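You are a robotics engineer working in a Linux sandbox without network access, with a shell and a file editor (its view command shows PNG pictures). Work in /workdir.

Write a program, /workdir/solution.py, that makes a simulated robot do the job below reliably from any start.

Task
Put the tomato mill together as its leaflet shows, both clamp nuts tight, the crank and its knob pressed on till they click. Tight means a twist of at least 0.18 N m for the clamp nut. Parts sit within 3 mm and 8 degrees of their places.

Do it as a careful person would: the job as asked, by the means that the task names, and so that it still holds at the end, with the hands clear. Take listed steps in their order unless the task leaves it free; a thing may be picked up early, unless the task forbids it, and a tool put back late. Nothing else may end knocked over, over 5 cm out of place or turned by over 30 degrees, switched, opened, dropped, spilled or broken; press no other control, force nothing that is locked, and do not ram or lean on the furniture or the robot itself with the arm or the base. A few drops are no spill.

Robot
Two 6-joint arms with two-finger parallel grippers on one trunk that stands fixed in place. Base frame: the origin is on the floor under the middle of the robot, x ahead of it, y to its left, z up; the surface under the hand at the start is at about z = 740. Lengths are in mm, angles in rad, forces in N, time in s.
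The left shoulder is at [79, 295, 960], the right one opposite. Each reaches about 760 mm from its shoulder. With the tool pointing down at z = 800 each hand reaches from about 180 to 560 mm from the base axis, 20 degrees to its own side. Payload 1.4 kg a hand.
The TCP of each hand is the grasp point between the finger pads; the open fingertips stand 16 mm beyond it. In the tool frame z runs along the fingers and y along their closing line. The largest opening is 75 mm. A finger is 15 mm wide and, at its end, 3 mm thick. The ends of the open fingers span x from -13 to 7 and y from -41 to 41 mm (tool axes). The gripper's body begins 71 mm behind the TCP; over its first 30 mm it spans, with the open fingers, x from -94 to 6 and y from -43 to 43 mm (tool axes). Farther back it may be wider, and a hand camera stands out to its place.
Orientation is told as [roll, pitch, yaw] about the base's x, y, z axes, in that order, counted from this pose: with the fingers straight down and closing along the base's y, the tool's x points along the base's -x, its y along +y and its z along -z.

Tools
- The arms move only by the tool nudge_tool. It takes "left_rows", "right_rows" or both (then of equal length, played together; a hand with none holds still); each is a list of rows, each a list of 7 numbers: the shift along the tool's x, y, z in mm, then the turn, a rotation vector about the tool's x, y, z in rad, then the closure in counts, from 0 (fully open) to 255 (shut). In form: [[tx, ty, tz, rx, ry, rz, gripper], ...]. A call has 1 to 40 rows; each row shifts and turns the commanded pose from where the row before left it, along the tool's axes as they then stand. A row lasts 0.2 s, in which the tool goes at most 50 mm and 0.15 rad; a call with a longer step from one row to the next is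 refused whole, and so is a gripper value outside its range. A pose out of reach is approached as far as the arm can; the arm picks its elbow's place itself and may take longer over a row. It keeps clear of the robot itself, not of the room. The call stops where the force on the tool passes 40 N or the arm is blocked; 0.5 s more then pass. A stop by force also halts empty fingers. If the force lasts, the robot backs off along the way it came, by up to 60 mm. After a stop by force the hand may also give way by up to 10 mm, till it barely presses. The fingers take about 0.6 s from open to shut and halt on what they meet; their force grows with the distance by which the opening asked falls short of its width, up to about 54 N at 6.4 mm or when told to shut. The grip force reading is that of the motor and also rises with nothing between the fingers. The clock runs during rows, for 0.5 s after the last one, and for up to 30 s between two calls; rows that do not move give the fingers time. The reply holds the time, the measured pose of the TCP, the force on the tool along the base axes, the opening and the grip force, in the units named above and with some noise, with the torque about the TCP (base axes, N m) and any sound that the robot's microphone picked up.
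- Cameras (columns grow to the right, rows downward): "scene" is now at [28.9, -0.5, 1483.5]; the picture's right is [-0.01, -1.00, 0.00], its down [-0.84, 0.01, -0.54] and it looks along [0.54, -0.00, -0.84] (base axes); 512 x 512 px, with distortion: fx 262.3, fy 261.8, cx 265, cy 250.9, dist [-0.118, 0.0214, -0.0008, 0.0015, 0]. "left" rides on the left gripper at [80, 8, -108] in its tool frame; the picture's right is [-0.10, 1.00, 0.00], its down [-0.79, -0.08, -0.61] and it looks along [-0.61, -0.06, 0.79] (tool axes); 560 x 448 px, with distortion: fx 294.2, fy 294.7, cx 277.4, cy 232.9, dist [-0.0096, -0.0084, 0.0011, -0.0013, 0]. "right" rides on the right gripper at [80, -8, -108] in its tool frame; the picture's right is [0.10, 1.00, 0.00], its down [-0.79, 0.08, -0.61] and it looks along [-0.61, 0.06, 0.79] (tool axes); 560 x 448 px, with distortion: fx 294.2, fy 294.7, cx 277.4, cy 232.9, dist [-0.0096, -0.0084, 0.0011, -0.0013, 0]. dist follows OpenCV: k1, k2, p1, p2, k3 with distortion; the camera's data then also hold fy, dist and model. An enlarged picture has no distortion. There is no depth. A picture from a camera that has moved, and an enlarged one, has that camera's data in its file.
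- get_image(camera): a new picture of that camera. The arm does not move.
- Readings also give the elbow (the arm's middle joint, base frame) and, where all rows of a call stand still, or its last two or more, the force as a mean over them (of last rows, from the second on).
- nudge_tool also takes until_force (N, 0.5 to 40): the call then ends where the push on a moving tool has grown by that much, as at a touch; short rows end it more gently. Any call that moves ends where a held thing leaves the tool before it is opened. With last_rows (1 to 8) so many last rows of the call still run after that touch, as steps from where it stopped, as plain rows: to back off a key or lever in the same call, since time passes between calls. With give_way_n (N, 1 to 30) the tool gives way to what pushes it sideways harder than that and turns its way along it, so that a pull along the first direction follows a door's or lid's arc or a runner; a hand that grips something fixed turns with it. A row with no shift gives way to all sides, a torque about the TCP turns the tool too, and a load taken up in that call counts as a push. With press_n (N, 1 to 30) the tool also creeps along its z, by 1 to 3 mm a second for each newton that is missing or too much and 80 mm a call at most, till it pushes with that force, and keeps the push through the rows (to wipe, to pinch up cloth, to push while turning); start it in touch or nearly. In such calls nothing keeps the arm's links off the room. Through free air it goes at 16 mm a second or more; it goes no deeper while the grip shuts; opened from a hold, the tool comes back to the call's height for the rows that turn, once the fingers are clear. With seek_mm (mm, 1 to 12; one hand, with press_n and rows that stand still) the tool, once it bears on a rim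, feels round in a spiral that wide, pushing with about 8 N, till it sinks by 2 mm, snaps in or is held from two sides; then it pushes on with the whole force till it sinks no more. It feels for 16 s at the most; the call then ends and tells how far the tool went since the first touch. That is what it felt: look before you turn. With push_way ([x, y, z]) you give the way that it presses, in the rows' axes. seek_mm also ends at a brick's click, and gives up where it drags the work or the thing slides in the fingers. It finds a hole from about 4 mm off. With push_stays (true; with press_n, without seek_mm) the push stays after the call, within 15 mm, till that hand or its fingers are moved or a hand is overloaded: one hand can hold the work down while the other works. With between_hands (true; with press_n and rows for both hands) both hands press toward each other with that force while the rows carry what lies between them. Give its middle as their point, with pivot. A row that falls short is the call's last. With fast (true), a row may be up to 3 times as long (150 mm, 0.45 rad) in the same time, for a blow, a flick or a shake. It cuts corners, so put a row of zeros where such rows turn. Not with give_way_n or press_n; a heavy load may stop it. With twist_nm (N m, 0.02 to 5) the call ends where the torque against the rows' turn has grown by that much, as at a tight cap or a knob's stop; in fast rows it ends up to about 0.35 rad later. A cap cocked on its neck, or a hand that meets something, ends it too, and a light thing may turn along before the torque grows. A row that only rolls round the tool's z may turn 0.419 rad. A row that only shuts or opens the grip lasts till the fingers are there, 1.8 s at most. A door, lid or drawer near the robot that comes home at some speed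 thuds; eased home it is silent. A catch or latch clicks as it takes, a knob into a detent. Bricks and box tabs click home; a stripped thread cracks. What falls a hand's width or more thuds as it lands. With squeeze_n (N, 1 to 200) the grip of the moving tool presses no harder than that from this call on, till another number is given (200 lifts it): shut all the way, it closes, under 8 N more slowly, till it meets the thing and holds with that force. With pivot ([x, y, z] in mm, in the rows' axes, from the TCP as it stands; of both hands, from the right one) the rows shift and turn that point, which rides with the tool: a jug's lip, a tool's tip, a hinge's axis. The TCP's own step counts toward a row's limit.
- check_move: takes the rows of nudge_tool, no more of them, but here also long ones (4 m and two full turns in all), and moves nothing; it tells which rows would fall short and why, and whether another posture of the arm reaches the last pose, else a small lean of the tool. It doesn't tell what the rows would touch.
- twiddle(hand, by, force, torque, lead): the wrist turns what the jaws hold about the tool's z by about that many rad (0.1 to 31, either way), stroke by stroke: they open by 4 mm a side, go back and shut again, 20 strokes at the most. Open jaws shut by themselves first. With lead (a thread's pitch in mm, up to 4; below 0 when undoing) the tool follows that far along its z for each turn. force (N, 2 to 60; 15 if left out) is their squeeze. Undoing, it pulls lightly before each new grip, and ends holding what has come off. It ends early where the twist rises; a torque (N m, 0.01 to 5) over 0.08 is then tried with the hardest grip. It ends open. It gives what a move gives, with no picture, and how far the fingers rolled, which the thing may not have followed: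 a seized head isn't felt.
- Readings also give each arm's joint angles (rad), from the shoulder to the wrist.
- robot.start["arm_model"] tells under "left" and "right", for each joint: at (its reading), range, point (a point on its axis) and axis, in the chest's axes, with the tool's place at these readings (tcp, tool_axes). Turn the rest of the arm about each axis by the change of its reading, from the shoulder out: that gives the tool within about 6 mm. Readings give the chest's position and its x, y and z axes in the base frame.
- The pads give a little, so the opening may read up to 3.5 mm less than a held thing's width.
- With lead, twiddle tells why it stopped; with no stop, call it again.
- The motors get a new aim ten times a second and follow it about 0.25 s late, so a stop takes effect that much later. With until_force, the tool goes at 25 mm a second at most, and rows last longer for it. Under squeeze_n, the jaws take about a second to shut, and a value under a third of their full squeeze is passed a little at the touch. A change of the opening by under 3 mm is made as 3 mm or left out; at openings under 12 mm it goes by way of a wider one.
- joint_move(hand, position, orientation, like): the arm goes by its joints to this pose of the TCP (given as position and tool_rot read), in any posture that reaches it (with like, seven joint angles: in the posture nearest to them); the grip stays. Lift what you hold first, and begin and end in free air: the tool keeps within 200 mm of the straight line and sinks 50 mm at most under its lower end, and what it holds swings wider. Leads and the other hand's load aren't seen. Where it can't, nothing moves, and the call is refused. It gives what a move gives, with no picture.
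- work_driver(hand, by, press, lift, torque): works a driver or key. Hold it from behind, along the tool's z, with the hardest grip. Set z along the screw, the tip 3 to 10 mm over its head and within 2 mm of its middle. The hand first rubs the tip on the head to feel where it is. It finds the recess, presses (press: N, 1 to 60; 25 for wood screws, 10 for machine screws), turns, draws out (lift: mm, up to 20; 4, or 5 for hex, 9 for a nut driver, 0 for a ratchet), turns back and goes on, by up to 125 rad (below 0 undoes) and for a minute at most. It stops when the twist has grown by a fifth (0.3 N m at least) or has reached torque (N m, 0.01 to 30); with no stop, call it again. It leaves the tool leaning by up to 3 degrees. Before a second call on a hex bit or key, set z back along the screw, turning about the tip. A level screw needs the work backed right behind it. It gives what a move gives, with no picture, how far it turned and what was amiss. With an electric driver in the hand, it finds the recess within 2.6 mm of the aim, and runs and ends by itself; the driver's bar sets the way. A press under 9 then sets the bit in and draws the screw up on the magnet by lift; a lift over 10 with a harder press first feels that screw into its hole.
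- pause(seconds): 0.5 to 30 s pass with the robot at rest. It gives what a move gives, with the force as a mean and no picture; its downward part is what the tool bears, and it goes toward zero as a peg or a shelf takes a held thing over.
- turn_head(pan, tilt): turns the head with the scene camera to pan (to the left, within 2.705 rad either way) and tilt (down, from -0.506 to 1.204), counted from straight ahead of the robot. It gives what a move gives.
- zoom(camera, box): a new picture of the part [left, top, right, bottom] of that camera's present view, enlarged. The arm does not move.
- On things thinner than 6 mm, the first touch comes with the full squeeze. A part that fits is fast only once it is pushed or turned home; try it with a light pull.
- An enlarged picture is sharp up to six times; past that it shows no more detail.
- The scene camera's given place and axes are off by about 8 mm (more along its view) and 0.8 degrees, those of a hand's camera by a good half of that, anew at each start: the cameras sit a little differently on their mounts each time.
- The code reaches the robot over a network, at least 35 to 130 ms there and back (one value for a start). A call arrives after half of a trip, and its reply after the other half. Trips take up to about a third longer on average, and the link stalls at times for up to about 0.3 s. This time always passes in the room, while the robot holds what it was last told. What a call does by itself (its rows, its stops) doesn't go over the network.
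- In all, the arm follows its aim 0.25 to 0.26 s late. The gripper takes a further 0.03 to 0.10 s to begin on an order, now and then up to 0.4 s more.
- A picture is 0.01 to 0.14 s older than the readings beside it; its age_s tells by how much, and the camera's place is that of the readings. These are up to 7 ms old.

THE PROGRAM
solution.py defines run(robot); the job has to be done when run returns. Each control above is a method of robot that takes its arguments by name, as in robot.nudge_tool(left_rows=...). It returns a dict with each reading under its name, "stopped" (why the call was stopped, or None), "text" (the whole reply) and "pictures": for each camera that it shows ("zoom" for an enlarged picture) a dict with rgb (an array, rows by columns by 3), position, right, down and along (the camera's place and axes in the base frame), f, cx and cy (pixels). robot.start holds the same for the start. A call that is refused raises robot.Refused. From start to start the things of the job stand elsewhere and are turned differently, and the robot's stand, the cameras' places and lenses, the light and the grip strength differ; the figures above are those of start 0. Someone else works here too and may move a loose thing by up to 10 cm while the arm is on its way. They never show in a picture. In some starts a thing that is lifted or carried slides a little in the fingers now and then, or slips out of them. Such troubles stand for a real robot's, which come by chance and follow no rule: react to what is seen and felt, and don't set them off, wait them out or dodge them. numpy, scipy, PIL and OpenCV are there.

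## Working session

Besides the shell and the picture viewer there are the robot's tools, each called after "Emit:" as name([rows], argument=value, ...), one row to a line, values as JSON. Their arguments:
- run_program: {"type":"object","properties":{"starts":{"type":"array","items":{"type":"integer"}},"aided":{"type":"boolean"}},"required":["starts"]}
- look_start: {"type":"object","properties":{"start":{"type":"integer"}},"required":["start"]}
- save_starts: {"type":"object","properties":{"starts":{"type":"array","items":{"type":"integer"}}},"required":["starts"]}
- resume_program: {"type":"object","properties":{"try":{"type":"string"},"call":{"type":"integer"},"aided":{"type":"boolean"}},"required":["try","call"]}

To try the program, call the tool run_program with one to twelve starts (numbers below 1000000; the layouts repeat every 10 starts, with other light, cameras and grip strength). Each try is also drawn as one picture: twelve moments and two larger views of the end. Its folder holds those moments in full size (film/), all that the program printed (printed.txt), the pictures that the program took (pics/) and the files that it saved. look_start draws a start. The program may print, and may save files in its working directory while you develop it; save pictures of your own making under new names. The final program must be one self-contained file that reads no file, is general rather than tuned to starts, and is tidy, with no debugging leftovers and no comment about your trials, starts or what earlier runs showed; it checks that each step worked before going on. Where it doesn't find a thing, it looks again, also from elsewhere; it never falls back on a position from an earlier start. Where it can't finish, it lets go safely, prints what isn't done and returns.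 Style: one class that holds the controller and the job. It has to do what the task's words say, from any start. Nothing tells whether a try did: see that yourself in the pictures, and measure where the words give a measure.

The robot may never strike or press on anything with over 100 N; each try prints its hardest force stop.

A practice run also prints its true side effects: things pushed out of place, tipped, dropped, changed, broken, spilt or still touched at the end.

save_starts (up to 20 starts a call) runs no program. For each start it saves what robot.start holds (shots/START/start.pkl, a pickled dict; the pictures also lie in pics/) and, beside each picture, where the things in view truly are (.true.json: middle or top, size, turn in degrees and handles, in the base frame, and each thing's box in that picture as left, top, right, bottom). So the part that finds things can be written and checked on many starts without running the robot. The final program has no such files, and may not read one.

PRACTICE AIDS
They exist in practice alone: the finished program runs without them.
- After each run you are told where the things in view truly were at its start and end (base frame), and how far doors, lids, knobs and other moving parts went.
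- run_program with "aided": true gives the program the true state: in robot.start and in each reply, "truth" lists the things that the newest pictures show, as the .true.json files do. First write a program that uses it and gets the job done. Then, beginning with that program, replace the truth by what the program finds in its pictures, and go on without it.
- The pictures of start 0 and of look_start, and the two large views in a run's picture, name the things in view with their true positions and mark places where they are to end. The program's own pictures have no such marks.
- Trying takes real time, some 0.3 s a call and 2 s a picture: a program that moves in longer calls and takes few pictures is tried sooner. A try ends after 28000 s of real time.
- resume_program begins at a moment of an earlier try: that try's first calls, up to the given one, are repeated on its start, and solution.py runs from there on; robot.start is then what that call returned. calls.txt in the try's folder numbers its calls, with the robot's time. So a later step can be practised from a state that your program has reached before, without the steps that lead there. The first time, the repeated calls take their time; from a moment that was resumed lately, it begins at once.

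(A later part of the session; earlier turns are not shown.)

```bash
cd /workdir && cat src/n_*.py src/o_*.py src/p_*.py
```

```text
    # ------------------------------------------------------------ seeing

    def picture(self, camera, box=None):
        if box is None:
            return self.robot.get_image(camera=camera)["pictures"][camera]
        return self.robot.zoom(camera=camera, box=box)["pictures"]["zoom"]

    def look(self, arm, box=None):
        """A view from a hand's camera; it also tells the tool's pose and the fingers that are in the way."""
        picture = self.picture(arm.name, box)
        angles = self.angles(arm, camera_pose(picture) @ inverse(arm.given_mount))
        tool = true_forward(arm.chain, arm.errors, angles)[0]
        view = make_view(picture, tool @ arm.mount)
        view.angles, view.tool, view.fingers = angles, tool, [fingers(self.width(arm), tool)]
        if arm.held:
            arm.held.pose = tool @ arm.held.hold
        return view

    def close_up(self, arm, points):
        """An enlarged view of these points from a hand's camera."""
        return self.look(arm, box_around(lens_at(arm.lens, self.tool(arm) @ arm.mount), points, arm.lens.clear.shape))

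    def covers(self, view, thing):
        """All that may hide some of the thing in this view."""
        return view.fingers + [(other.part.form, other.pose) for other in self.things.values()
                               if other is not thing and other.pose is not None]

    def overview(self):
        """The whole table as the head sees it, put together from enlargements."""
        for arm in self.arms:
            self.park(arm)
        picture = self.picture("scene")
        if self.head.given is None:
            self.head.given = camera_pose(picture)
        lens, views = make_view(picture, displaced(self.head.given, self.head.errors)), []
        for x in (350, 620):
            for y in (290, 0, -290):
                corners = [(x + dx, y + dy, TABLE) for dx in (-150, 150) for dy in (-165, 165)]
                views.append(make_view(self.picture("scene", box_around(lens, corners, lens.clear.shape)), lens.pose))
        view = mosaic(views)
        view.fingers = []
        return view

    def survey(self):
        """Finds the bowl and all loose parts anew.  One that isn't seen has no pose afterwards."""
        view = self.overview()
        if self.head.first_view is None:
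            self.head.first_view = view
        self.head.bare = cv2.distanceTransform(table_grain(view)[1].astype(np.uint8), cv2.DIST_L2, 3)
        loose = [thing for thing in self.things.values() if thing.in_bowl is None and thing.hold is None]
        found = []
        for name in sorted({thing.kind for thing in loose}):
            found += [(score, name, pose) for score, pose in find(view, name, SEARCH_AREA, TABLE + BAR_REST * (name == "bar"))
                      if score > KINDS[name].plain]
        for thing in loose:
            thing.pose = None
        for _, name, pose in sorted(found, key=lambda entry: -entry[0]):
            taken = any(np.linalg.norm(thing.pose[:2, 3] - pose[:2, 3]) < 23 for thing in loose if thing.pose is not None)
            waiting = [thing for thing in loose if thing.kind == name and thing.pose is None]
            if waiting and not taken:
                waiting[0].pose = pose
        if self.bowl.pose is None:
            raise RuntimeError("the bowl isn't to be seen")
        self.place_bowl(with_handle_left(view, self.bowl.pose))
        bar = self.things["bar"]
        if bar.pose is not None and bar.in_bowl is None and bar.hold is None:
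            self.blocks = np.c_[apply(bar.pose, [(-50, 0, 0), (50, 0, 0)])[:, :2], [(21, TABLE + BAR_REST)] * 2]

    def place_bowl(self, pose):
        """Notes where the bowl stands, and with it all that is fitted to it."""
        self.bowl.pose = pose
        for thing in self.things.values():
            if thing.in_bowl is not None:
                thing.pose = pose @ thing.in_bowl

    def learn(self, arm, view, reaches=(8,)):
        """Refines the arm's model from where a view of its camera shows the table's grain."""
        head, play, sighting = self.head, np.zeros(6), None
        for reach in reaches:
            head.first_view.pose = displaced(head.given, head.errors)
            view.pose = displaced(view.tool, play) @ arm.mount
            pairs = grain_matches(table_grain(view, view.fingers), table_grain(head.first_view), reach)
            if len(pairs):
                sighting = SimpleNamespace(
                    hand=HANDS.index(arm.name), angles=view.angles, play=play, lens=lens_at(view, None),
                    pixels=project(view, pairs[:, 0]), head_pixels=project(head.first_view, pairs[:, 1]))
                adjust(head, self.arms, self.sightings + [sighting])
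                play = sighting.play
            view.tool = true_forward(arm.chain, arm.errors, view.angles)[0]
            view.pose, view.fingers = view.tool @ arm.mount, [fingers(self.width(arm), view.tool)]
        if sighting:
            self.sightings.append(sighting)
        return sighting is not None

    def calibrate(self, arm):
        """Learns where the hand and its camera truly are, by looking at the table from several poses."""
        self.park(self.other(arm))
        views = []
        for x, y, z, yaw, tilt in ((330, 230, 940, -20, 0), (330, 130, 940, -100, 5), (380, 70, 935, -40, 0),
                                   (360, 60, 940, 30, 5), (380, 130, 945, -45, 30), (480, 180, 945, -35, 15)):
            self.travel(arm, pose_of((x, y * arm.side, z), tool_axes(yaw * arm.side * DEG, tilt * DEG)))
            views.append(self.look(arm))
        arm.lens = views[0]
        arm.mount = true_mount(views, arm.given_mount, self.width(arm))
        learnt = 0
        for view in views:
            view.tool = true_forward(arm.chain, arm.errors, view.angles)[0]
            view.fingers = [fingers(self.width(arm), view.tool)]
            learnt += self.learn(arm, view, (50, 6))
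        if learnt < 4:
            raise RuntimeError(f"the {arm.name} hand's camera doesn't make out the table")

    def spot(self, view, thing, reach, turn=0.0):
        """Where a thing stands, within reach (mm) and turn (degrees) of where it is expected, and how well it shows."""
        part, covers = thing.part, self.covers(view, thing)
        pose, _ = best_match(view, part.form, thing.pose, reach, turns_within(part, turn), covers)
        return refine(view, part.form, pose, [2, 2, 0, 0, 0, 2 * DEG * bool(part.period)], covers)

    def line_up(self, view, things, point, reach, turn=0.0, rise=0.0, within=np.inf):
        """Fits several things as one, or only what they have within a distance of a point.

        The fit's `change` takes their expected poses to the seen ones.
        """
        rows = np.vstack([np.hstack(outline(thing.part.form, thing.pose, view.pose[:3, 3], self.covers(view, thing)))
                          for thing in things]) - np.r_[point, 0, 0, 0]
        form = shape([rows[np.linalg.norm(rows[:, :3], axis=1) < within]])
        pose, _ = best_match(view, form, pose_of(point), reach, np.arange(-turn, turn + 0.5) * DEG)
        fit = refine(view, form, pose, [2, 2, rise, 0, 0, 2 * DEG * bool(turn)])
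        fit.change = fit.pose @ pose_of(-point)
        return fit

    def mill(self):
        return [self.bowl] + [thing for thing in self.things.values() if thing.in_bowl is not None]

    def track_mill(self, view, reach=10.0):
        """Corrects where the bowl stands, by all that a wide view shows of the mill."""
        self.place_bowl(raised(self.bowl.pose, TABLE - self.bowl.pose[2, 3]))
        fit = self.line_up(view, self.mill(), self.bowl.pose[:3, 3], reach, round(reach / 2), 1.0)
        if fit.share < 0.3:
            raise RuntimeError("the bowl isn't where it was")
        self.place_bowl(fit.change @ self.bowl.pose)

    def check_hold(self, arm, view):
        """Measures how the held part sits in the fingers."""
        thing, part = arm.held, arm.held.part
        local = SimpleNamespace(**{**vars(view), "pose": arm.mount})
        covers = [fingers(self.width(arm), np.eye(4))]
        pose, _ = max((best_match(local, part.form, raised(thing.hold, z), 4, turns_within(part, 0), covers)
                       for z in (0, -2, 2, 4, 6)), key=lambda match: match[1])
        fit = refine(local, part.form, pose, [2, 1, 2, 0.7 * DEG, 2 * DEG, 3 * DEG * bool(part.period)], covers)
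        if fit.share < 0.35:
            raise RuntimeError(f"the {thing.kind} doesn't sit in the fingers as it should")
        thing.hold, thing.pose = fit.pose, view.tool @ fit.pose

    # ------------------------------------------------------------ choosing grasps

    def grasps(self, arm, thing, pose, tilt, rise, obstacles):
        """A part's grasps all round, at this pose and with this tilt of the tool, and their costs."""
        yaws = yaw_of(pose) + np.arange(0, 360, 180 if thing.kind == "bar" else 10) * DEG
        tools = np.array([grasp_at(thing.part, pose[:3, 3], yaw, tilt * DEG) for yaw in yaws])
        return tools, grasp_costs(arm, tools, rise, hand_spheres(thing.part.width + GAPE), obstacles)

    def plan_carry(self, thing, start, goals, arms, fitting, obstacles=None):
        """The easiest way to take a part from a pose to one of the goals in one grip, or None."""
        if obstacles is None:
            obstacles = self.obstacles(thing.name)
        rise = thing.part.entry + 38 if fitting else 25
        at_goal = bulk_at(self.bowl.part, self.work_place) if fitting else obstacles
        best = None
        for arm in arms:
            for tilt in range(0, (thing.part.tilt if fitting else 45) + 1, 5):
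                if best and 0.4 * tilt > best.cost:
                    break
                picks, pick_costs = self.grasps(arm, thing, start, tilt, thing.part.height - thing.part.grip + 15, obstacles)
                for goal in goals if np.isfinite(pick_costs).any() else ():
                    puts, put_costs = self.grasps(arm, thing, goal, tilt, rise, at_goal)
                    i, j = [(pick_costs + put_costs).argmin()] * 2 if thing.part.keyed else (pick_costs.argmin(), put_costs.argmin())
                    cost = pick_costs[i] + put_costs[j] + 0.4 * tilt
                    if cost < (best.cost if best else np.inf):
                        best = SimpleNamespace(arm=arm, cost=cost, pick=picks[i], goal=puts[j] @ inverse(picks[i]) @ start)
        return best

    def plan_detour(self, thing, goals, arms, keep_free):
        """A carry to a free spot of the table from which the part can later be fitted."""
        obstacles = np.vstack([self.obstacles(thing.name), keep_free])
        later = np.vstack([self.obstacles(thing.name, "bowl"), bulk_at(self.bowl.part, self.work_place)])
        spots = []
        for x in range(260, 521, 20):
            for y in range(-380, 381, 20):
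                for turn in (0, -40, 40) if thing.part.keyed else (0,):
                    pose = upright((x, y, TABLE), yaw_of(thing.pose) + turn * DEG)
                    bulk = bulk_at(thing.part, pose)
                    gap = level_gap(bulk, obstacles)
                    if gap > 25 and (sample(self.head.bare, (bulk[:, :2] - MAP_CORNER)[:, ::-1]) > bulk[:, 2] + 8).all():
                        stretch = min(np.linalg.norm(pose[:2, 3] - arm.chain.points[0, :2]) for arm in arms)
                        way = np.linalg.norm(pose[:2, 3] - thing.pose[:2, 3])
                        spots.append((0.2 * way + max(stretch - 370, 0) + 2 * max(65 - gap, 0), pose))
        plans = []
        for rank, pose in sorted(spots, key=lambda spot: spot[0])[:150]:
            onward = self.plan_carry(thing, pose, goals, arms, True, later)
            plan = onward and self.plan_carry(thing, thing.pose, [pose], self.arms, False)
            if plan:
                plans.append((plan.cost + onward.cost + 0.1 * rank, plan))
            if len(plans) == 6:
                break
        if not plans:
            raise RuntimeError(f"there is no way to bring the {thing.kind} within reach")
        return min(plans, key=lambda entry: entry[0])[1]

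    # ------------------------------------------------------------ picking up and putting down

    def pick(self, thing, plan):
        """Grips a part and lifts it.  Gives False if it turns out to stand elsewhere than planned for."""
        arm, part, expected = plan.arm, thing.part, thing.pose
        self.park(self.other(arm))
        self.set_fingers(arm, part.width + GAPE)
        above = raised(plan.pick, part.height - part.grip + 15)
        self.travel(arm, drawn_in(arm, raised(above, 25)))
        view = self.look(arm)
        self.learn(arm, view)
        fit = self.spot(view, thing, 14, 6)
        if fit.share < 0.35:
            self.survey()
            return False
        thing.pose = fit.pose
        grasp = thing.pose @ inverse(expected) @ plan.pick
        self.glide(arm, raised(grasp, part.height - part.grip + 6))
        self.glide(arm, raised(grasp, 1.5), 8)
        self.settle(arm, grasp)
        self.set_fingers(arm, 0)
        if abs(self.width(arm) - part.width + 1) > 3.5:
            self.set_fingers(arm, part.width + GAPE)
            self.glide(arm, above)
            raise RuntimeError(f"the fingers missed the {thing.kind}")
        thing.hold = inverse(self.tool(arm)) @ thing.pose
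        thing.hold[1, 3] = 0
        arm.held = thing
        self.glide(arm, raised(self.tool(arm), 25), 8)
        return True

    def put_down(self, arm, goal):
        thing = arm.held
        self.travel(arm, raised(goal @ inverse(thing.hold), 22))
        self.check_hold(arm, self.close_up(arm, self.extent(thing, self.tool(arm) @ thing.hold)))
        tool = goal @ inverse(thing.hold)
        self.glide(arm, raised(tool, 3), 8)
        self.glide(arm, raised(tool, -3), 3)
        self.let_go(arm)
        thing.pose = upright(np.r_[thing.pose[:2, 3], TABLE], yaw_of(thing.pose))

    def let_go(self, arm):
        """Eases off, opens the fingers and draws them up clear of the part."""
        thing, tool = arm.held, self.tool(arm)
        self.ease_off(arm)
        self.set_fingers(arm, thing.part.width + 14)
        thing.pose, thing.hold, arm.held = tool @ thing.hold, None, None
        self.glide(arm, raised(tool, thing.part.height - thing.part.grip + 15))

    @staticmethod
    def extent(thing, pose):
        """Points that frame a part with a little to spare."""
        return apply(pose, np.vstack([ring(radius + 5, z, count=8)[:, :3] + (x, y, 0)
                                      for x, y, radius, top in thing.part.bulk for z in (-4, top + 3)]))

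    # ------------------------------------------------------------ bringing the bowl within reach

    def bowl_track(self):
        """The poses through which the bowl slides to the work place."""
        step = step_between(self.bowl.pose, WORK_PLACE)
        count = int(max(np.linalg.norm(step[:3]) / 7, abs(step[5]) / 0.05)) + 2
        return np.array([displaced(self.bowl.pose, step * share) for share in np.linspace(0, 1, count)])

    def pull_bowl(self):
        """Takes the bowl by a tab and slides it to the work place."""
        spheres, obstacles, options = hand_spheres(50), self.obstacles("bowl"), []
        for arm in self.arms:
            for side in (-1, 1):
                for tilt in range(10, 46, 5):
                    grasp = tab_grasp(side, tilt * DEG)
                    cost = grasp_costs(arm, self.bowl_track()[::-3] @ grasp, 45, spheres, obstacles).max()
                    options.append((cost + 0.2 * tilt, arm, grasp))
        cost, arm, grasp = min(options, key=lambda option: option[0])
        if not np.isfinite(cost):
            raise RuntimeError("neither hand can pull the bowl nearer")
        self.park(self.other(arm))
        self.set_fingers(arm, 50)
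        self.travel(arm, raised(self.bowl.pose @ grasp, 45))
        self.track_mill(self.look(arm))
        self.glide(arm, self.bowl.pose @ grasp)
        self.settle(arm, self.bowl.pose @ grasp, 1.2)
        self.set_fingers(arm, 0)
        if abs(self.width(arm) - self.bowl.part.width) < 4:
            self.send(arm, [self.posture(arm, tool) for tool in raised(self.bowl_track() @ grasp, 8)])
            self.send(arm, [self.posture(arm, raised(self.tool(arm), TABLE + grasp[2, 3] - self.tool(arm)[2, 3]))] * 2)
            pose = self.tool(arm) @ inverse(grasp)
            self.place_bowl(upright(np.r_[pose[:2, 3], TABLE], yaw_of(pose)))
        self.set_fingers(arm, 50)
        self.glide(arm, raised(self.tool(arm), 50))
        self.track_mill(self.look(arm), 25)

    # ------------------------------------------------------------ setting a part into the mill

    def over_seat(self, thing, height=0.0):
        """The tool's pose that has the held part this high above its seat."""
        return raised(self.bowl.pose @ thing.seat, height) @ inverse(thing.hold)

    def height(self, arm):
        return (self.tool(arm) @ arm.held.hold - self.bowl.pose @ arm.held.seat)[2, 3]

    def seat_view(self, arm):
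        """A close view of the held part together with its seat."""
        thing = arm.held
        around = apply(self.bowl.pose @ thing.seat, ring(20, 0)[:, :3])
        return self.close_up(arm, np.vstack([self.extent(thing, self.tool(arm) @ thing.hold), around]))

    def hover(self, arm):
        """Brings the held part over its seat, and measures both in one picture."""
        thing, part = arm.held, arm.held.part
        self.travel(arm, self.over_seat(thing, part.entry + 38))
        self.track_mill(self.look(arm))
        view = self.seat_view(arm)
        self.check_hold(arm, view)
        mouth = apply(self.bowl.pose @ thing.seat, UP * part.entry)
        into_bowl, guide = inverse(self.bowl.pose), self.things[part.guide]
        if part.peg:
            fit = self.line_up(view, [self.things[part.peg]], mouth, 3, within=16)
            if fit.share > 0.45:
                thing.seat = into_bowl @ fit.change @ self.bowl.pose @ thing.seat
        if guide is not self.bowl:
            fit = self.line_up(view, [guide], mouth, 3)
            if fit.share > 0.35:
                guide.in_bowl = into_bowl @ fit.change @ guide.pose
                self.place_bowl(self.bowl.pose)

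    def take_aim(self, arm):
        """Corrects where the seat lies under the part, by what still shows beside it."""
        thing = arm.held
        view = self.look(arm) if thing.part.guide == "bowl" else self.seat_view(arm)
        fit = self.line_up(view, [self.things[thing.part.guide]], (self.bowl.pose @ thing.seat)[:3, 3], 4)
        if fit.share > 0.3:
            self.place_bowl(fit.change @ self.bowl.pose)

    def sink(self, arm, aside):
        """Lowers the part in small steps, keeping it over its seat (or that far aside), until it bears on something."""
        thing, part = arm.held, arm.held.part
        for _ in range(30):
            height, pressure = self.height(arm), -self.lag(arm)[2]
            if pressure > 7 or height < -6:
                return
            if thing.kind == "bush" and height < 17:
                thing.seat[:2, 3] = self.things["bar"].in_bowl[:2, 3]
            miss = step_between(self.tool(arm) @ thing.hold, self.bowl.pose @ thing.seat) + aside
            free = height > part.entry - 0.5 or thing.kind == "bar" and height > 17
            step = np.clip(miss, -3 * FREE_LAG, 3 * FREE_LAG) * (0.6 if free else 0.2) * (1, 1, 0, 0.4, 0.4, 1)
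            if height > part.entry - 3 or free and height < 22:
                step[2] = -2 if np.linalg.norm(miss[:2]) < 0.9 or not free else -0.6
            else:
                step[2] = -min(5, 9 - pressure)
            self.nudge(arm, [step])

    def wiggle(self, arm, radius):
        """Stirs the part lightly on what it bears on."""
        turn = (1.5 if arm.held.kind == "bar" else 7) * DEG
        steps = [(radius * np.cos(a), radius * np.sin(a), 2, 0, 0, turn * np.sin(2 * a)) for a in np.arange(9) * 45 * DEG]
        self.nudge(arm, steps + [np.zeros(6)])

    def lower(self, arm):
        """Works the held part down onto its seat; where it catches, lifts it and tries a little aside."""
        thing, part = arm.held, arm.held.part
        self.glide(arm, self.over_seat(thing, part.entry + 11))
        self.glide(arm, self.over_seat(thing, part.entry + 4), 6)
        for k, (ahead, across) in enumerate(TRIALS):
            self.take_aim(arm)
            way = unit(self.tool(arm)[:3, 0] * (1, 1, 0))
            aside = np.r_[ahead * way + across * np.cross(UP, way), 0, 0, -across / STUD]
            self.sink(arm, aside)
            for _ in range(3):
                caught = self.height(arm)
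                if caught < part.loose + 3:
                    return
                self.wiggle(arm, 2 + min(k, 2))
                if self.height(arm) > caught - 1.5:
                    break
                self.sink(arm, aside)
            self.ease_off(arm)
            self.nudge(arm, [(0, 0, 4, 0, 0, 0), (0, 0, 7, 0, 0, 0)])
        raise RuntimeError(f"the {thing.kind} won't go down to its seat")

    def leave_in_bowl(self, thing):
        thing.in_bowl = upright(thing.seat[:3, 3], yaw_of(inverse(self.bowl.pose) @ thing.pose))
        self.place_bowl(self.bowl.pose)

    def inspect(self, arm, thing):
        """Makes sure that a part which has been let go shows in its seat."""
        self.glide(arm, raised(self.tool(arm), 15))
        view = self.look(arm)
        self.track_mill(view)
        fit = self.spot(view, thing, 6, 9)
        if fit.share < 0.3 or np.linalg.norm(fit.pose[:2, 3] - thing.pose[:2, 3]) > (8 if thing.kind == "knob" else 3.5):
            raise RuntimeError(f"the {thing.kind} doesn't show in its seat")
        thing.in_bowl = inverse(self.bowl.pose) @ fit.pose
        self.place_bowl(self.bowl.pose)

    # ------------------------------------------------------------ the clamp nuts

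    def steady_bowl(self, arm):
        """Holds the bowl by the tab on this arm's side."""
        grasp = self.bowl.pose @ tab_grasp(-arm.side, 35 * DEG)
        self.set_fingers(arm, 50)
        self.travel(arm, grasp @ pose_of((0, 0, -45)))
        self.glide(arm, grasp)
        self.settle(arm, grasp)
        self.set_fingers(arm, 0, squeeze_n=25)
        if abs(self.width(arm) - self.bowl.part.width) > 4:
            raise RuntimeError("the fingers missed the bowl's tab")

    def release_bowl(self, arm):
        self.ease_off(arm)
        self.set_fingers(arm, 50, squeeze_n=200)
        self.glide(arm, self.tool(arm) @ pose_of((0, 0, -45)))

    def roll(self, arm):
        """How far the tool is turned from facing straight out from the shoulder."""
        tool = self.tool(arm)
        away = tool[:3, 3] - arm.chain.points[0]
        return wrapped(yaw_of(tool) + np.pi - np.arctan2(away[1], away[0]))

    def screw_down(self, arm, nut):
        """Turns the gripped nut down its stud, stroke by stroke, until two strokes in a row end at the full twist."""
        self.nudge(arm, [(0, 0, -3 - self.lag(arm)[2], 0, 0, 0)])
        self.steady_bowl(self.other(arm))
        stops = 0
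        for _ in range(20):
            before = self.roll(arm)
            stops = 0 if self.twist(arm, -STROKE - before, twist_nm=NUT_TWIST) else stops + 1
            nut.turned += before - self.roll(arm)
            gap = max(nut.part.loose - PITCH * nut.turned / (2 * np.pi), 0)
            self.ease_off(arm)
            if stops >= 2 and gap < 1.5:
                self.release_bowl(self.other(arm))
                return
            self.set_fingers(arm, 42)
            back = STROKE - self.roll(arm)
            self.twist(arm, min(back, 45 * DEG) if stops else back)
            self.trim_aim(arm)
            place = apply(self.bowl.pose @ nut.seat, UP * (gap + 1.5))
            self.settle(arm, grasp_at(nut.part, place, yaw_of(self.tool(arm)) + np.pi, 0), 1.5, 2)
            self.set_fingers(arm, 0)
            if abs(self.width(arm) - nut.part.width + 1) > 3.5:
                raise RuntimeError("the fingers missed the nut")
        raise RuntimeError("the nut doesn't come tight")

    # ------------------------------------------------------------ the push fits

    def press_home(self, arm, thing):
        """Pushes straight down, harder and harder, until the part clicks."""
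        start, trim, clicked = self.tool(arm), np.zeros(3), False
        way = -UP - 0.08 * self.bowl.pose[:3, :2] @ thing.seat[:2, 3] / CRANK_ARM     # to between the bowl's legs
        for force in (6, 10, 13, 16, 19, 22, 25, 28, 28):
            posture = self.posture(arm, pose_of(self.tool(arm)[:3, 3], start[:3, :3]))
            self.send(arm, [posture + (force * way + trim) @ forward(arm.chain, posture)[1][:3] / STIFFNESS] * 3)
            if clicked:
                break
            clicked = any(word in str(self.reading.get("heard")) for word in ("snap", "click"))
            trim += 0.3 * (force * way + self.read(arm, "mean force"))
        self.ease_off(arm)
        if not clicked:
            raise RuntimeError(f"the {thing.kind} doesn't click home")
```

```bash
cd /workdir && cat src/q_*.py src/z_*.py exp/full.py exp/r.py build.sh tools/s tools/l tools/fits.py tools/dv.py tools/fake.py
```

```text
    # ------------------------------------------------------------ the job

    def get_ready(self):
        self.reading = self.robot.turn_head(pan=0.0, tilt=1.05)
        self.survey()
        for arm in self.arms:
            self.calibrate(arm)
        self.survey()

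    def seats(self, thing):
        """The poses that will do for a part in the mill, and the hands that may fit it."""
        height, paddle, crank = thing.part.seat, self.things["paddle"].in_bowl, self.things["crank"].in_bowl
        seats, arms = [upright((0, 0, height))], self.arms
        if thing.kind == "nut":
            twin = self.things["nut 2" if thing.name == "nut 1" else "nut 1"]
            if twin.in_bowl is not None:
                on_left = twin.in_bowl[0, 3] > 0
            else:
                on_left = thing.pose[1, 3] > (0 if twin.pose is None else twin.pose[1, 3])
            seats, arms = [upright((-STUD if on_left else STUD, 0, height))], [arms[not on_left]]
        elif thing.kind == "knob":
            place = (0, -CRANK_ARM) if crank is None else apply(crank, (CRANK_ARM, 0, 0))[:2]
            seats = [upright((*place, height))]
        elif thing.kind == "crank":
            skewed = 0 if paddle is None else wrapped(yaw_of(paddle) + 90 * DEG, 60 * DEG)
            seats = [upright((0, 0, height), skewed - 90 * DEG)]
        elif thing.part.keyed:
            seats = [upright((0, 0, height), (turn + 90 * (thing.kind == "paddle")) * DEG) for turn in (0, 180)]
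        return [self.work_place @ seat for seat in seats], arms

    def make_room(self):
        """Sets aside whatever lies in the bowl's way or would be out of the fingers' reach beside it."""
        self.work_place = WORK_PLACE
        for _ in range(12):
            lane = np.array([(*pose[:2, 3], 100, 0) for pose in self.bowl_track()] + [(*WORK_PLACE[:2, 3], 115, 0)])
            lane = np.vstack([lane, bulk_at(self.bowl.part, WORK_PLACE) + (0, 0, 20, 0)])
            in_way = [thing for thing in self.things.values() if thing is not self.bowl and thing.pose is not None
                      and level_gap(bulk_at(thing.part, thing.pose), lane) < 5]
            if not in_way:
                return
            thing = min(in_way, key=lambda thing: thing.pose[0, 3])
            plan = self.plan_detour(thing, *self.seats(thing), lane)
            if self.pick(thing, plan):
                self.put_down(plan.arm, plan.goal)
        raise RuntimeError("the bowl's way can't be cleared")

    def bring_bowl(self):
        """Sees to it that the bowl stands near enough to the work place."""
        for _ in range(3):
            miss = step_between(self.bowl.pose, WORK_PLACE)
            if np.linalg.norm(miss[:2]) < 28 and abs(miss[5]) < 12 * DEG:
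                self.work_place = self.bowl.pose
                return
            self.make_room()
            self.pull_bowl()
        raise RuntimeError("the bowl won't come to the work place")

    def fetch(self, thing):
        """Takes a part in a grip in which it can be fitted, setting it down on the way if need be.  Gives the arm."""
        for _ in range(6):
            if thing.pose is None:
                self.survey()
                continue
            goals, arms = self.seats(thing)
            plan = self.plan_carry(thing, thing.pose, goals, arms, True)
            detour = None if plan else self.plan_detour(thing, goals, arms, np.zeros((0, 4)))
            if not self.pick(thing, plan or detour):
                continue
            if plan:
                thing.seat = inverse(self.work_place) @ plan.goal
                return plan.arm
            self.put_down(detour.arm, detour.goal)
        raise RuntimeError(f"the {thing.kind} isn't to be found")

    def fit(self, thing):
        """One step of the leaflet."""
        self.bring_bowl()
        arm = self.fetch(thing)
        self.hover(arm)
        self.lower(arm)
        if thing.kind == "nut":
            self.screw_down(arm, thing)
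        elif thing.part.loose:
            self.press_home(arm, thing)
        self.let_go(arm)
        self.leave_in_bowl(thing)
        self.inspect(arm, thing)
        thing.done = True

    def assemble(self):
        self.get_ready()
        for thing in list(self.things.values())[1:]:
            self.fit(thing)
        for arm in self.arms:
            self.park(arm)

import pickle, time, sys
np.set_printoptions(precision=2, suppress=True, linewidth=220)
class Recorder:
    def __init__(s, robot):
        s.r=robot; s.start=robot.start; s.Refused=robot.Refused; s.f=open('rec.pkl','wb'); s.n=0; s.put('start',{},robot.start)
    def put(s,name,kw,rep):
        rep=dict(rep); rep['pictures']={k:dict(v,rgb=cv2.imencode('.png',np.asarray(v['rgb']),[cv2.IMWRITE_PNG_COMPRESSION,1])[1]) for k,v in rep.get('pictures',{}).items()}
        pickle.dump((name,kw,rep),s.f); s.f.flush()
    def __getattr__(s,name):
        def call(**kw):
            rep=getattr(s.r,name)(**kw); s.n+=1; s.put(name,kw,rep); s.last=rep; return rep
        return call
class NoFn(pickle.Pickler):
    def reducer_override(s,o): return (int,()) if getattr(o,'__name__','')=='<lambda>' else NotImplemented
D6=np.array([1,1,1,57.3,57.3,57.3])
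def fmt(v,p=1): return '['+' '.join('%.*f'%(p,x) for x in np.ravel(v))+']'
def ps(T): return 'None' if T is None else fmt(T[:3,3])+' y%.1f l%.1f'%(yaw_of(T)/DEG,lean_of(T)/DEG)
class Dev(MillAssembler):
    def __init__(s,robot):
        s.attach(robot); super().__init__(s.robot)
    def attach(s,robot):
        s.robot=Recorder(robot); Dev.lf=open('log.txt','w'); Dev.ff=open('fits.pkl','wb'); Dev.me=s; Dev.t0=time.time()
    def log(s,*a):
        print('%d t%.0f r%.0f'%(s.robot.n,s.reading['time_s'],time.time()-Dev.t0),*a,file=Dev.lf,flush=True)
    def dump(s,tag):
        for v in [s.head.first_view]+[getattr(a,'lens',None) for a in s.arms]:
            if v is not None: v.cache={}
        for t in s.things.values(): t.part=None
        v=s.head.first_view; keep=v.rgb; v.rgb=keep.astype(np.float16)
        f=open(f'state_{tag}.pkl','wb'); NoFn(f).dump({k:v for k,v in vars(s).items() if k not in('robot',)}); f.close(); s.log('STATE',tag,'call',s.robot.n); v.rgb=keep
        for t in s.things.values(): t.part=KINDS[t.kind]
    @classmethod
    def load(c,robot,run,tag):
        s=c.__new__(c); s.attach(robot); vars(s).update(pickle.load(open(f'/workdir/runs/{run}/state_{tag}.pkl','rb')))
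        for t in s.things.values(): t.part=KINDS[t.kind]
        s.head.first_view.rgb=s.head.first_view.rgb.astype(np.float32); return s
    def truth(s,*names):
        T=s.robot.get_image(camera='scene').get('truth',[])
        s.log('TRUTH',*['%s %s y%d t%d z%s;'%(t['name'].split()[-1],fmt(t['centre'][:2],0),t['yaw'],t['tilt'],fmt(t['foot_top_z'],0)) for t in T if t['name'].split()[-1] in (names or KINDS)])
    def state(s,arm,tag=''):
        T=s.tool(arm); A=s.tool(arm,arm.aim); r=s.reading
        extra={k:v for k,v in r.items() if not k.startswith(('left','right','chest','head')) and k not in('text','time_s','pictures','truth','arm_model') and v}
        s.log(' ',tag,arm.name[0],ps(T@pose_of(axes=FINGERS_DOWN)),'lag',fmt(step_between(T,A)*D6),'F',fmt(s.read(arm,'ft_force')),'M',fmt(s.read(arm,'moment'),2),'Fm',fmt(r.get(arm.name+'_mean force',[])),'w',s.width(arm),extra or '')
    def send(s,arm,postures,**o):
        try: return super().send(arm,postures,**o)
        finally: s.state(arm,'mv%d'%len(postures))
    def set_fingers(s,arm,w,**o):
        super().set_fingers(arm,w,**o); s.state(arm,'grip')
    def look(s,arm,box=None):
        v=super().look(arm,box); v.call=s.robot.n; return v
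    def survey(s,*a,**k):
        super().survey(*a,**k); s.log('SURVEY',*[f'{t.name} {ps(t.pose)};' for t in s.things.values()])
    def learn(s,arm,view,*a):
        r=super().learn(arm,view,*a); x=s.sightings[-1] if r else None
        s.log('  learn',r and (len(x.pixels),round(x.miss,2),fmt(x.play*D6,2))); return r
    def pick(s,thing,plan):
        s.log('PICK',thing.name,plan.arm.name,ps(thing.pose),'tool',ps(plan.pick@pose_of(axes=FINGERS_DOWN)),'goal',ps(plan.goal),'cost %.1f'%plan.cost); return super().pick(thing,plan)
    def take_aim(s,arm):
        b=s.bowl.pose; super().take_aim(arm); s.log('  AIM change',fmt((s.bowl.pose-b)[:2,3],2),'height %.1f'%s.height(arm))
    def sink(s,arm,aside):
        super().sink(arm,aside); t=arm.held; s.log('  SUNK',t.name,'height %.1f'%s.height(arm),'miss',fmt(step_between(s.tool(arm)@t.hold,s.bowl.pose@t.seat)*D6))
    def wiggle(s,arm,r):
        super().wiggle(arm,r); s.log('  WIGGLE',r,'height %.1f'%s.height(arm))
    def inspect(s,arm,t):
        try: super().inspect(arm,t)
        except RuntimeError as e: s.log('INSPECT FAILED',e)
        s.log('IN BOWL',t.name,ps(t.in_bowl),'seat',ps(t.seat),'turned %.1f'%t.turned)
    def fit(s,t):
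        super().fit(t); s.truth('bowl',t.kind); s.dump(t.name.replace(' ',''))
    def check_hold(s,arm,view,*a,**k):
        h=arm.held.hold; r=super().check_hold(arm,view,*a,**k); s.log('  hold change',fmt(step_between(h,arm.held.hold)*D6,2)); return r
_refine=refine
def refine(view,form,pose,spread,covers=(),slack=1.0):
    r=_refine(view,form,pose,spread,covers,slack)
    name=next((k for k,p in KINDS.items() if p.form is form),None) or sys._getframe(2).f_code.co_name
    if hasattr(view,'call') and sys._getframe(1).f_code.co_name!='true_mount':
        px=project(view,outline(form,r.pose,view.pose[:3,3],covers)[0])
        pickle.dump(dict(call=view.call,name=name,px=px,pose=r.pose,cam=view.pose,share=r.share,by=sys._getframe(1).f_code.co_name,tool=view.tool,things={t.name:t.pose for t in Dev.me.things.values()}),Dev.ff); Dev.ff.flush()
        Dev.me.log('  fit',name,ps(r.pose),'share %.2f n%d'%(r.share,r.count))
    return r
def run(robot):
    import traceback
    m=Dev(robot)
    try: m.assemble()
    except Exception: m.log(traceback.format_exc()); print('EXC',traceback.format_exc()[-150:])
    m.truth(); m.dump('end')
def run(robot):
    import traceback
    m=Dev.load(robot,'020_start21','on')
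    try:
        L,R=m.arms; arm=L
        for t in m.things.values(): t.turned=0
        t=m.things['crank']; t.seat=t.local
        m.press_home(arm,t); m.let_go(arm); m.leave_in_bowl(t); m.inspect(arm,t); m.truth('bowl','crank')
        m.fit(m.things['knob']); m.truth()
    except Exception: m.log(traceback.format_exc()); print('EXC')
#!/bin/sh
# ./build.sh            -> final solution.py ; ./build.sh exp/x.py -> dev build
cd /workdir
if [ -z "$1" ]; then cat src/[a-y]_*.py > solution.py; else cat src/[a-y]_*.py src/z_dev.py "$@" > solution.py; fi
python3 -m py_compile solution.py && wc -l solution.py
#!/bin/sh
# tools/s run : summary of each try
for d in /workdir/runs/$1*; do echo "== $(basename $d)"; grep -E "PICK|SUNK|WIGGLE|FAILED|IN BOWL|stopped|heard|Error|TROUBLE|STATE end" $d/log.txt | sed 's/ tool .*cost/ c/; s/ miss.*//; s/ mv[0-9]* \([lr]\) .*{/ \1 {/; s/ grip \([lr]\) .*{/ grip \1 {/; s/ l0.0//g; s/ seat .* turned/ turned/; s/turned 0.0//; s/the torque grew.*/twist/; s/stopped in row [0-9]* ([a-z ]*)://; s/^\([0-9]*\) t[0-9]* r[0-9]* *\(SUNK\|WIG\|IN B\|[lr] {\|PICK\)/\1 \2/; s/height //; s/\([0-9][0-9]\)\.[0-9]\([] ]\)/\1\2/g; s/   */ /g' | cut -c1-${W:-140} | tr -d "'" | awk '/PICK/{printf "\n"} {printf "%s | ", $0}'; echo; done
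#!/bin/sh
# tools/l run [from to] 
awk -v a=${2:-0} -v b=${3:-99999} '{ if ($1+0==$1) n=$1; if (n>=a && n<=b) print }' /workdir/runs/$1*/log.txt | sed 's/ M \[[^]]*\]//; s/ r[0-9]* / /; s/\(lag \[[^ ]* [^ ]* [^ ]*\) [^]]*\]/\1]/; s/   */ /g' | cut -c1-${W:-170}
# tools/fits.py run [first last] [size] : overlays of logged fits
import sys; sys.path.insert(0,'/workdir/tools')
from dv import *
def fits(run):
    out=[]
    with open(f'/workdir/runs/{run}/fits.pkl','rb') as f:
        while True:
            try: out.append(pickle.load(f))
            except (EOFError,pickle.UnpicklingError): break
    return out
def overlay(rgb,P,size,crop=True,margin=30):
    H,W=rgb.shape[:2]
    A=np.vstack(P) if P else np.zeros((0,2)); A=A[(A>0).all(1)&(A<[W,H]).all(1)]
    if not len(A) or not crop: lo,hi=np.zeros(2),np.array([W,H],float)
    else: lo,hi=np.maximum(A.min(0)-margin,0),np.minimum(A.max(0)+margin,[W,H])
    k=size/(hi-lo).max(); o=(lo+hi)/2-size/2/k
    im=cv2.warpAffine(rgb,np.array([[k,0,-o[0]*k],[0,k,-o[1]*k]]),(size,size),flags=cv2.INTER_CUBIC if k>1 else cv2.INTER_LINEAR)
    for p,col in zip(P,[(0,255,0),(0,120,255),(255,255,0),(255,0,255),(0,255,255)]*5):
        for u in (p-o)*k:
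            if np.abs(u).max()<1e4: cv2.circle(im,(int(u[0]*16),int(u[1]*16)),10,col,-1,cv2.LINE_AA,4)
    return im
if __name__=='__main__':
    run=sys.argv[1]; R=records(run); F=fits(run); opt=dict(a.split('=') for a in sys.argv[2:] if '=' in a); sel=[a for a in sys.argv[2:] if '=' not in a]
    calls=[]
    for a in sel:
        if '-' in a: lo,hi=map(int,a.split('-')); calls+=[c for c in range(lo,min(hi+1,len(R))) if R[c][2]['pictures']]
        else: calls.append(int(a))
    if not sel: calls=sorted({f['call'] for f in F})
    size=int(opt.get('s',330)); ims=[]
    for c in calls:
        fs=[f for f in F if f['call']==c]
        ims.append(label(overlay(pic(R[c][2])['rgb'],[f['px'] for f in fs] if opt.get('o','1')=='1' else [],size,opt.get('crop','1')=='1'),f"{c} "+' '.join('%s %.2f'%(f['name'],f['share']) for f in fs)))
    save(ims,min(len(ims),int(opt.get('c',4))))
import glob, pickle, sys, json, time
import numpy as np, cv2
from PIL import Image
np.set_printoptions(precision=2, suppress=True, linewidth=200)
_s=''.join(open(_f).read() for _f in sorted(glob.glob('/workdir/src/[a-y]_*.py'))); open('/workdir/tmp/all.py','w').write(_s); exec(compile(_s,'/workdir/tmp/all.py','exec'))
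def draw(view,items,size=480,margin=25,box=None):
    P=[project(view,outline(f,p,view.pose[:3,3],c[0] if c else ())[0]) for f,p,*c in items]
    if box is None:
        A=np.vstack(P); H,W=view.clear.shape; A=A[(A>0).all(1)&(A<[W,H]).all(1)]
        if not len(A): A=np.array([[0,0],[W,H]])
        lo,hi=A.min(0)-margin,A.max(0)+margin
    else: lo,hi=np.array(box[:2],float),np.array(box[2:],float)
    k=size/(hi-lo).max(); o=(lo+hi)/2-size/2/k
    im=cv2.warpAffine(np.clip(view.rgb,0,255).astype(np.uint8),np.array([[k,0,-o[0]*k],[0,k,-o[1]*k]]),(size,size),flags=cv2.INTER_CUBIC)
    for p,col in zip(P,[(0,255,0),(0,120,255),(255,255,0),(255,0,255),(0,255,255)]*5):
        for u in (p-o)*k:
            if np.abs(u).max()<1e4: cv2.circle(im,(int(u[0]*16),int(u[1]*16)),10,col,-1,cv2.LINE_AA,4)
    return im
def label(im,t):
    cv2.putText(im,t,(3,13),0,.42,(0,0,0),3); cv2.putText(im,t,(3,13),0,.42,(255,255,0),1); return im
def save(ims,cols,f='/workdir/tmp/a.png'):
    ims=list(ims)
    while len(ims)%cols: ims.append(ims[0]*0)
    Image.fromarray(np.vstack([np.hstack(ims[i:i+cols]) for i in range(0,len(ims),cols)])).save(f)
def records(run):
    out=[]
    with open(f'/workdir/runs/{run}/rec.pkl','rb') as f:
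        while True:
            try: out.append(pickle.load(f))
            except (EOFError,pickle.UnpicklingError): break
    return out
def dec(rep):
    return dict(rep,pictures={k:dict(v,rgb=cv2.imdecode(v['rgb'],1)) for k,v in rep['pictures'].items()})
def pic(rep): return list(dec(rep)['pictures'].values())[0]
def truth_poses(T):
    out=[]
    for t in T:
        n=t['name'].split()[-1]
        if n not in KINDS: continue
        a=t['yaw']*DEG; d=np.array([np.cos(a),np.sin(a),0]); c=np.array([*t['centre'][:2],t['foot_top_z'][0]])
        if n=='crank': c=c-28.3*d
        if n=='bowl': c=c+51*d; a+=np.pi/2
        out.append((n,upright(c,a)))
    return out
# offline smoke test: ideal robot for planning only
import sys; sys.path.insert(0,'tools')
from dv import *
def planner(s):
    st=pickle.load(open(f'/workdir/shots/{s}/start.pkl','rb')); m=MillAssembler(SimpleNamespace(start=st))
    T=truth_poses(json.load(open(f'/workdir/shots/{s}/pics/000_scene.true.json'))['things'])
    if s%10==9 and len(T)<9: T.append(('nut',upright((624,254,740))))
    for n,p in T: next(t for t in m.things.values() if t.kind==n and t.pose is None).pose=p
    b=np.zeros((570,900),np.uint8); b[35:,int(m.things['bar'].pose[1,3]-40+470):]=1; b[230:,int(m.bowl.pose[1,3]+280+470):]=0
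    m.head.bare=cv2.distanceTransform(b,cv2.DIST_L2,3)
    m.blocks=np.c_[apply(m.things['bar'].pose, [(-50, 0, 0), (50, 0, 0)])[:, :2], [(21, TABLE + BAR_REST)] * 2]
    return m
def desc(t,p): return '%s %s t%d (%d,%d)>(%d,%d) c%d'%(t.name,p.arm.name[0],round(180-lean_of(p.pick)/DEG),*t.pose[:2,3],*p.goal[:2,3],p.cost)
if __name__=='__main__':
  for s in map(int,sys.argv[1:]):
    m=planner(s); t0=time.time(); o=[]
    def pick(t,p): o.append(desc(t,p)); t.pose=p.goal; return False
    m.pick=pick; m.make_room(); m.place_bowl(WORK_PLACE); o.append('|')
    for t in list(m.things.values())[1:]:
        g,a=m.seats(t); p=m.plan_carry(t,t.pose,g,a,True)
        if not p:
            try: pick(t,m.plan_detour(t,g,a,np.zeros((0,4)))); p=m.plan_carry(t,t.pose,g,a,True)
            except RuntimeError as e: o.append('FAIL '+t.name); continue
        o.append('%s:%s%d c%d'%(t.name,p.arm.name[0],round(180-lean_of(p.pick)/DEG),p.cost)); t.pose=p.goal
    print(s,'%.0fs'%(time.time()-t0),'; '.join(o))
```

```bash
cd /workdir && ls runs | tail -8; tools/s 023_start30; tools/s 023_start33; grep -h STATE runs/023*/log.txt
```

```text
019_start21
020_start21
021_start21
022_start21
023_start30
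023_start32
023_start33
023_start34
== 023_start30

43 PICK nut 1 left [376 111 740] y3.8 c 6.0 | 
60 PICK bush right [429 -43 740] y-0.0 c 5.6 | 
77 PICK disc left [454 -145 740] y0.0 c 14.3 | 
107 PICK disc left [341 380 740] y80 c 6.5 | 127 SUNK disc -0.2 | 132 IN BOWL disc [-0.1 0.5 43] y110  | 
133 PICK paddle right [663 -129 740] y100 c 21.3 | 161 SUNK paddle 19.5 | 162 WIGGLE 2 19.5 | 179 SUNK paddle -0.7 | 184 IN BOWL paddle [0.6 0.3 46] y-92  | 
185 PICK bar right [522 -253 752] y4.6 c 10.3 | 214 SUNK bar 16.9 | 215 WIGGLE 2 17.2 | 225 SUNK bar 17.0 | 226 WIGGLE 3 17.0 | 243 SUNK bar 17.0 | 244 WIGGLE 4 17.0 | 252 SUNK bar 17.3 | 253 WIGGLE 4 17.3 | 263 SUNK bar 16.9 | 264 WIGGLE 4 15.9 | 277 SUNK bar 16.7 | 278 WIGGLE 4 17.0 | 290 SUNK bar 16.9 | 291 WIGGLE 4 14.0 | 292 SUNK bar 13.6 | 293 WIGGLE 4 13.1 | 305 SUNK bar 9.3 | 306 WIGGLE 4 8.8 | 312 SUNK bar 8.4 | 313 WIGGLE 4 9.0 | 319 SUNK bar 8.3 | 320 WIGGLE 4 8.3 |  raise RuntimeError(f"the {thing.kind} wont go down to its seat") | RuntimeError: the bar wont go down to its seat | 323 t432 r610 STATE end call 323 | 
== 023_start33

43 PICK disc right [353 -116 740] y0.0 c 2.5 | 
60 PICK bush left [393 37 740] y0.0 c 2.8 | 
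76 PICK nut 1 right [419 -20 740] y34 c 9.5 | 
104 PICK disc right [258 -279 740] y30 c 11.4 | 128 SUNK disc 0.3 | 133 IN BOWL disc [1.2 -1.0 43] y90  | 
134 PICK paddle right [648 -201 740] y109 c 15.2 | 161 SUNK paddle -1.4 | 166 IN BOWL paddle [0.0 -0.1 46] y-90  | 
167 PICK bar right [452 -235 752] y172 c 9.3 | 194 SUNK bar -1.5 | 199 IN BOWL bar [0.1 -0.6 112] y-0.6  | 
200 PICK bush right [279 159 740] y50 c 6.0 | 225 SUNK bush 6.9 | 226 WIGGLE 2 7.2 | 232 SUNK bush 7.2 | 233 WIGGLE 3 7.4 | 239 SUNK bush 7.1 | 240 WIGGLE 4 7.4 | 246 SUNK bush 7.0 | 247 WIGGLE 4 7.2 | 253 SUNK bush 7.4 | 254 WIGGLE 4 7.7 | 260 SUNK bush 7.3 | 261 WIGGLE 4 6.9 | 267 SUNK bush 7.2 | 268 WIGGLE 4 7.2 | 274 SUNK bush 7.1 | 275 WIGGLE 4 7.5 | 281 SUNK bush 7.3 | 282 WIGGLE 4 7.3 | 288 SUNK bush 7.2 | 289 WIGGLE 4 7.1 |  raise RuntimeError(f"the {thing.kind} wont go down to its seat") | RuntimeError: the bush wont go down to its seat | 292 t407 r562 STATE end call 292 | 
133 t236 r313 STATE disc call 133
185 t294 r385 STATE paddle call 185
323 t432 r610 STATE end call 323
79 t149 r225 STATE end call 79
134 t239 r308 STATE disc call 134
167 t275 r353 STATE paddle call 167
200 t310 r402 STATE bar call 200
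292 t407 r562 STATE end call 292
119 t208 r284 STATE disc call 119
150 t242 r324 STATE paddle call 150
186 t282 r378 STATE bar call 186
218 t319 r428 STATE bush call 218
330 t555 r1084 STATE nut1 call 330
441 t795 r1967 STATE nut2 call 441
452 t814 r1988 STATE end call 452
```

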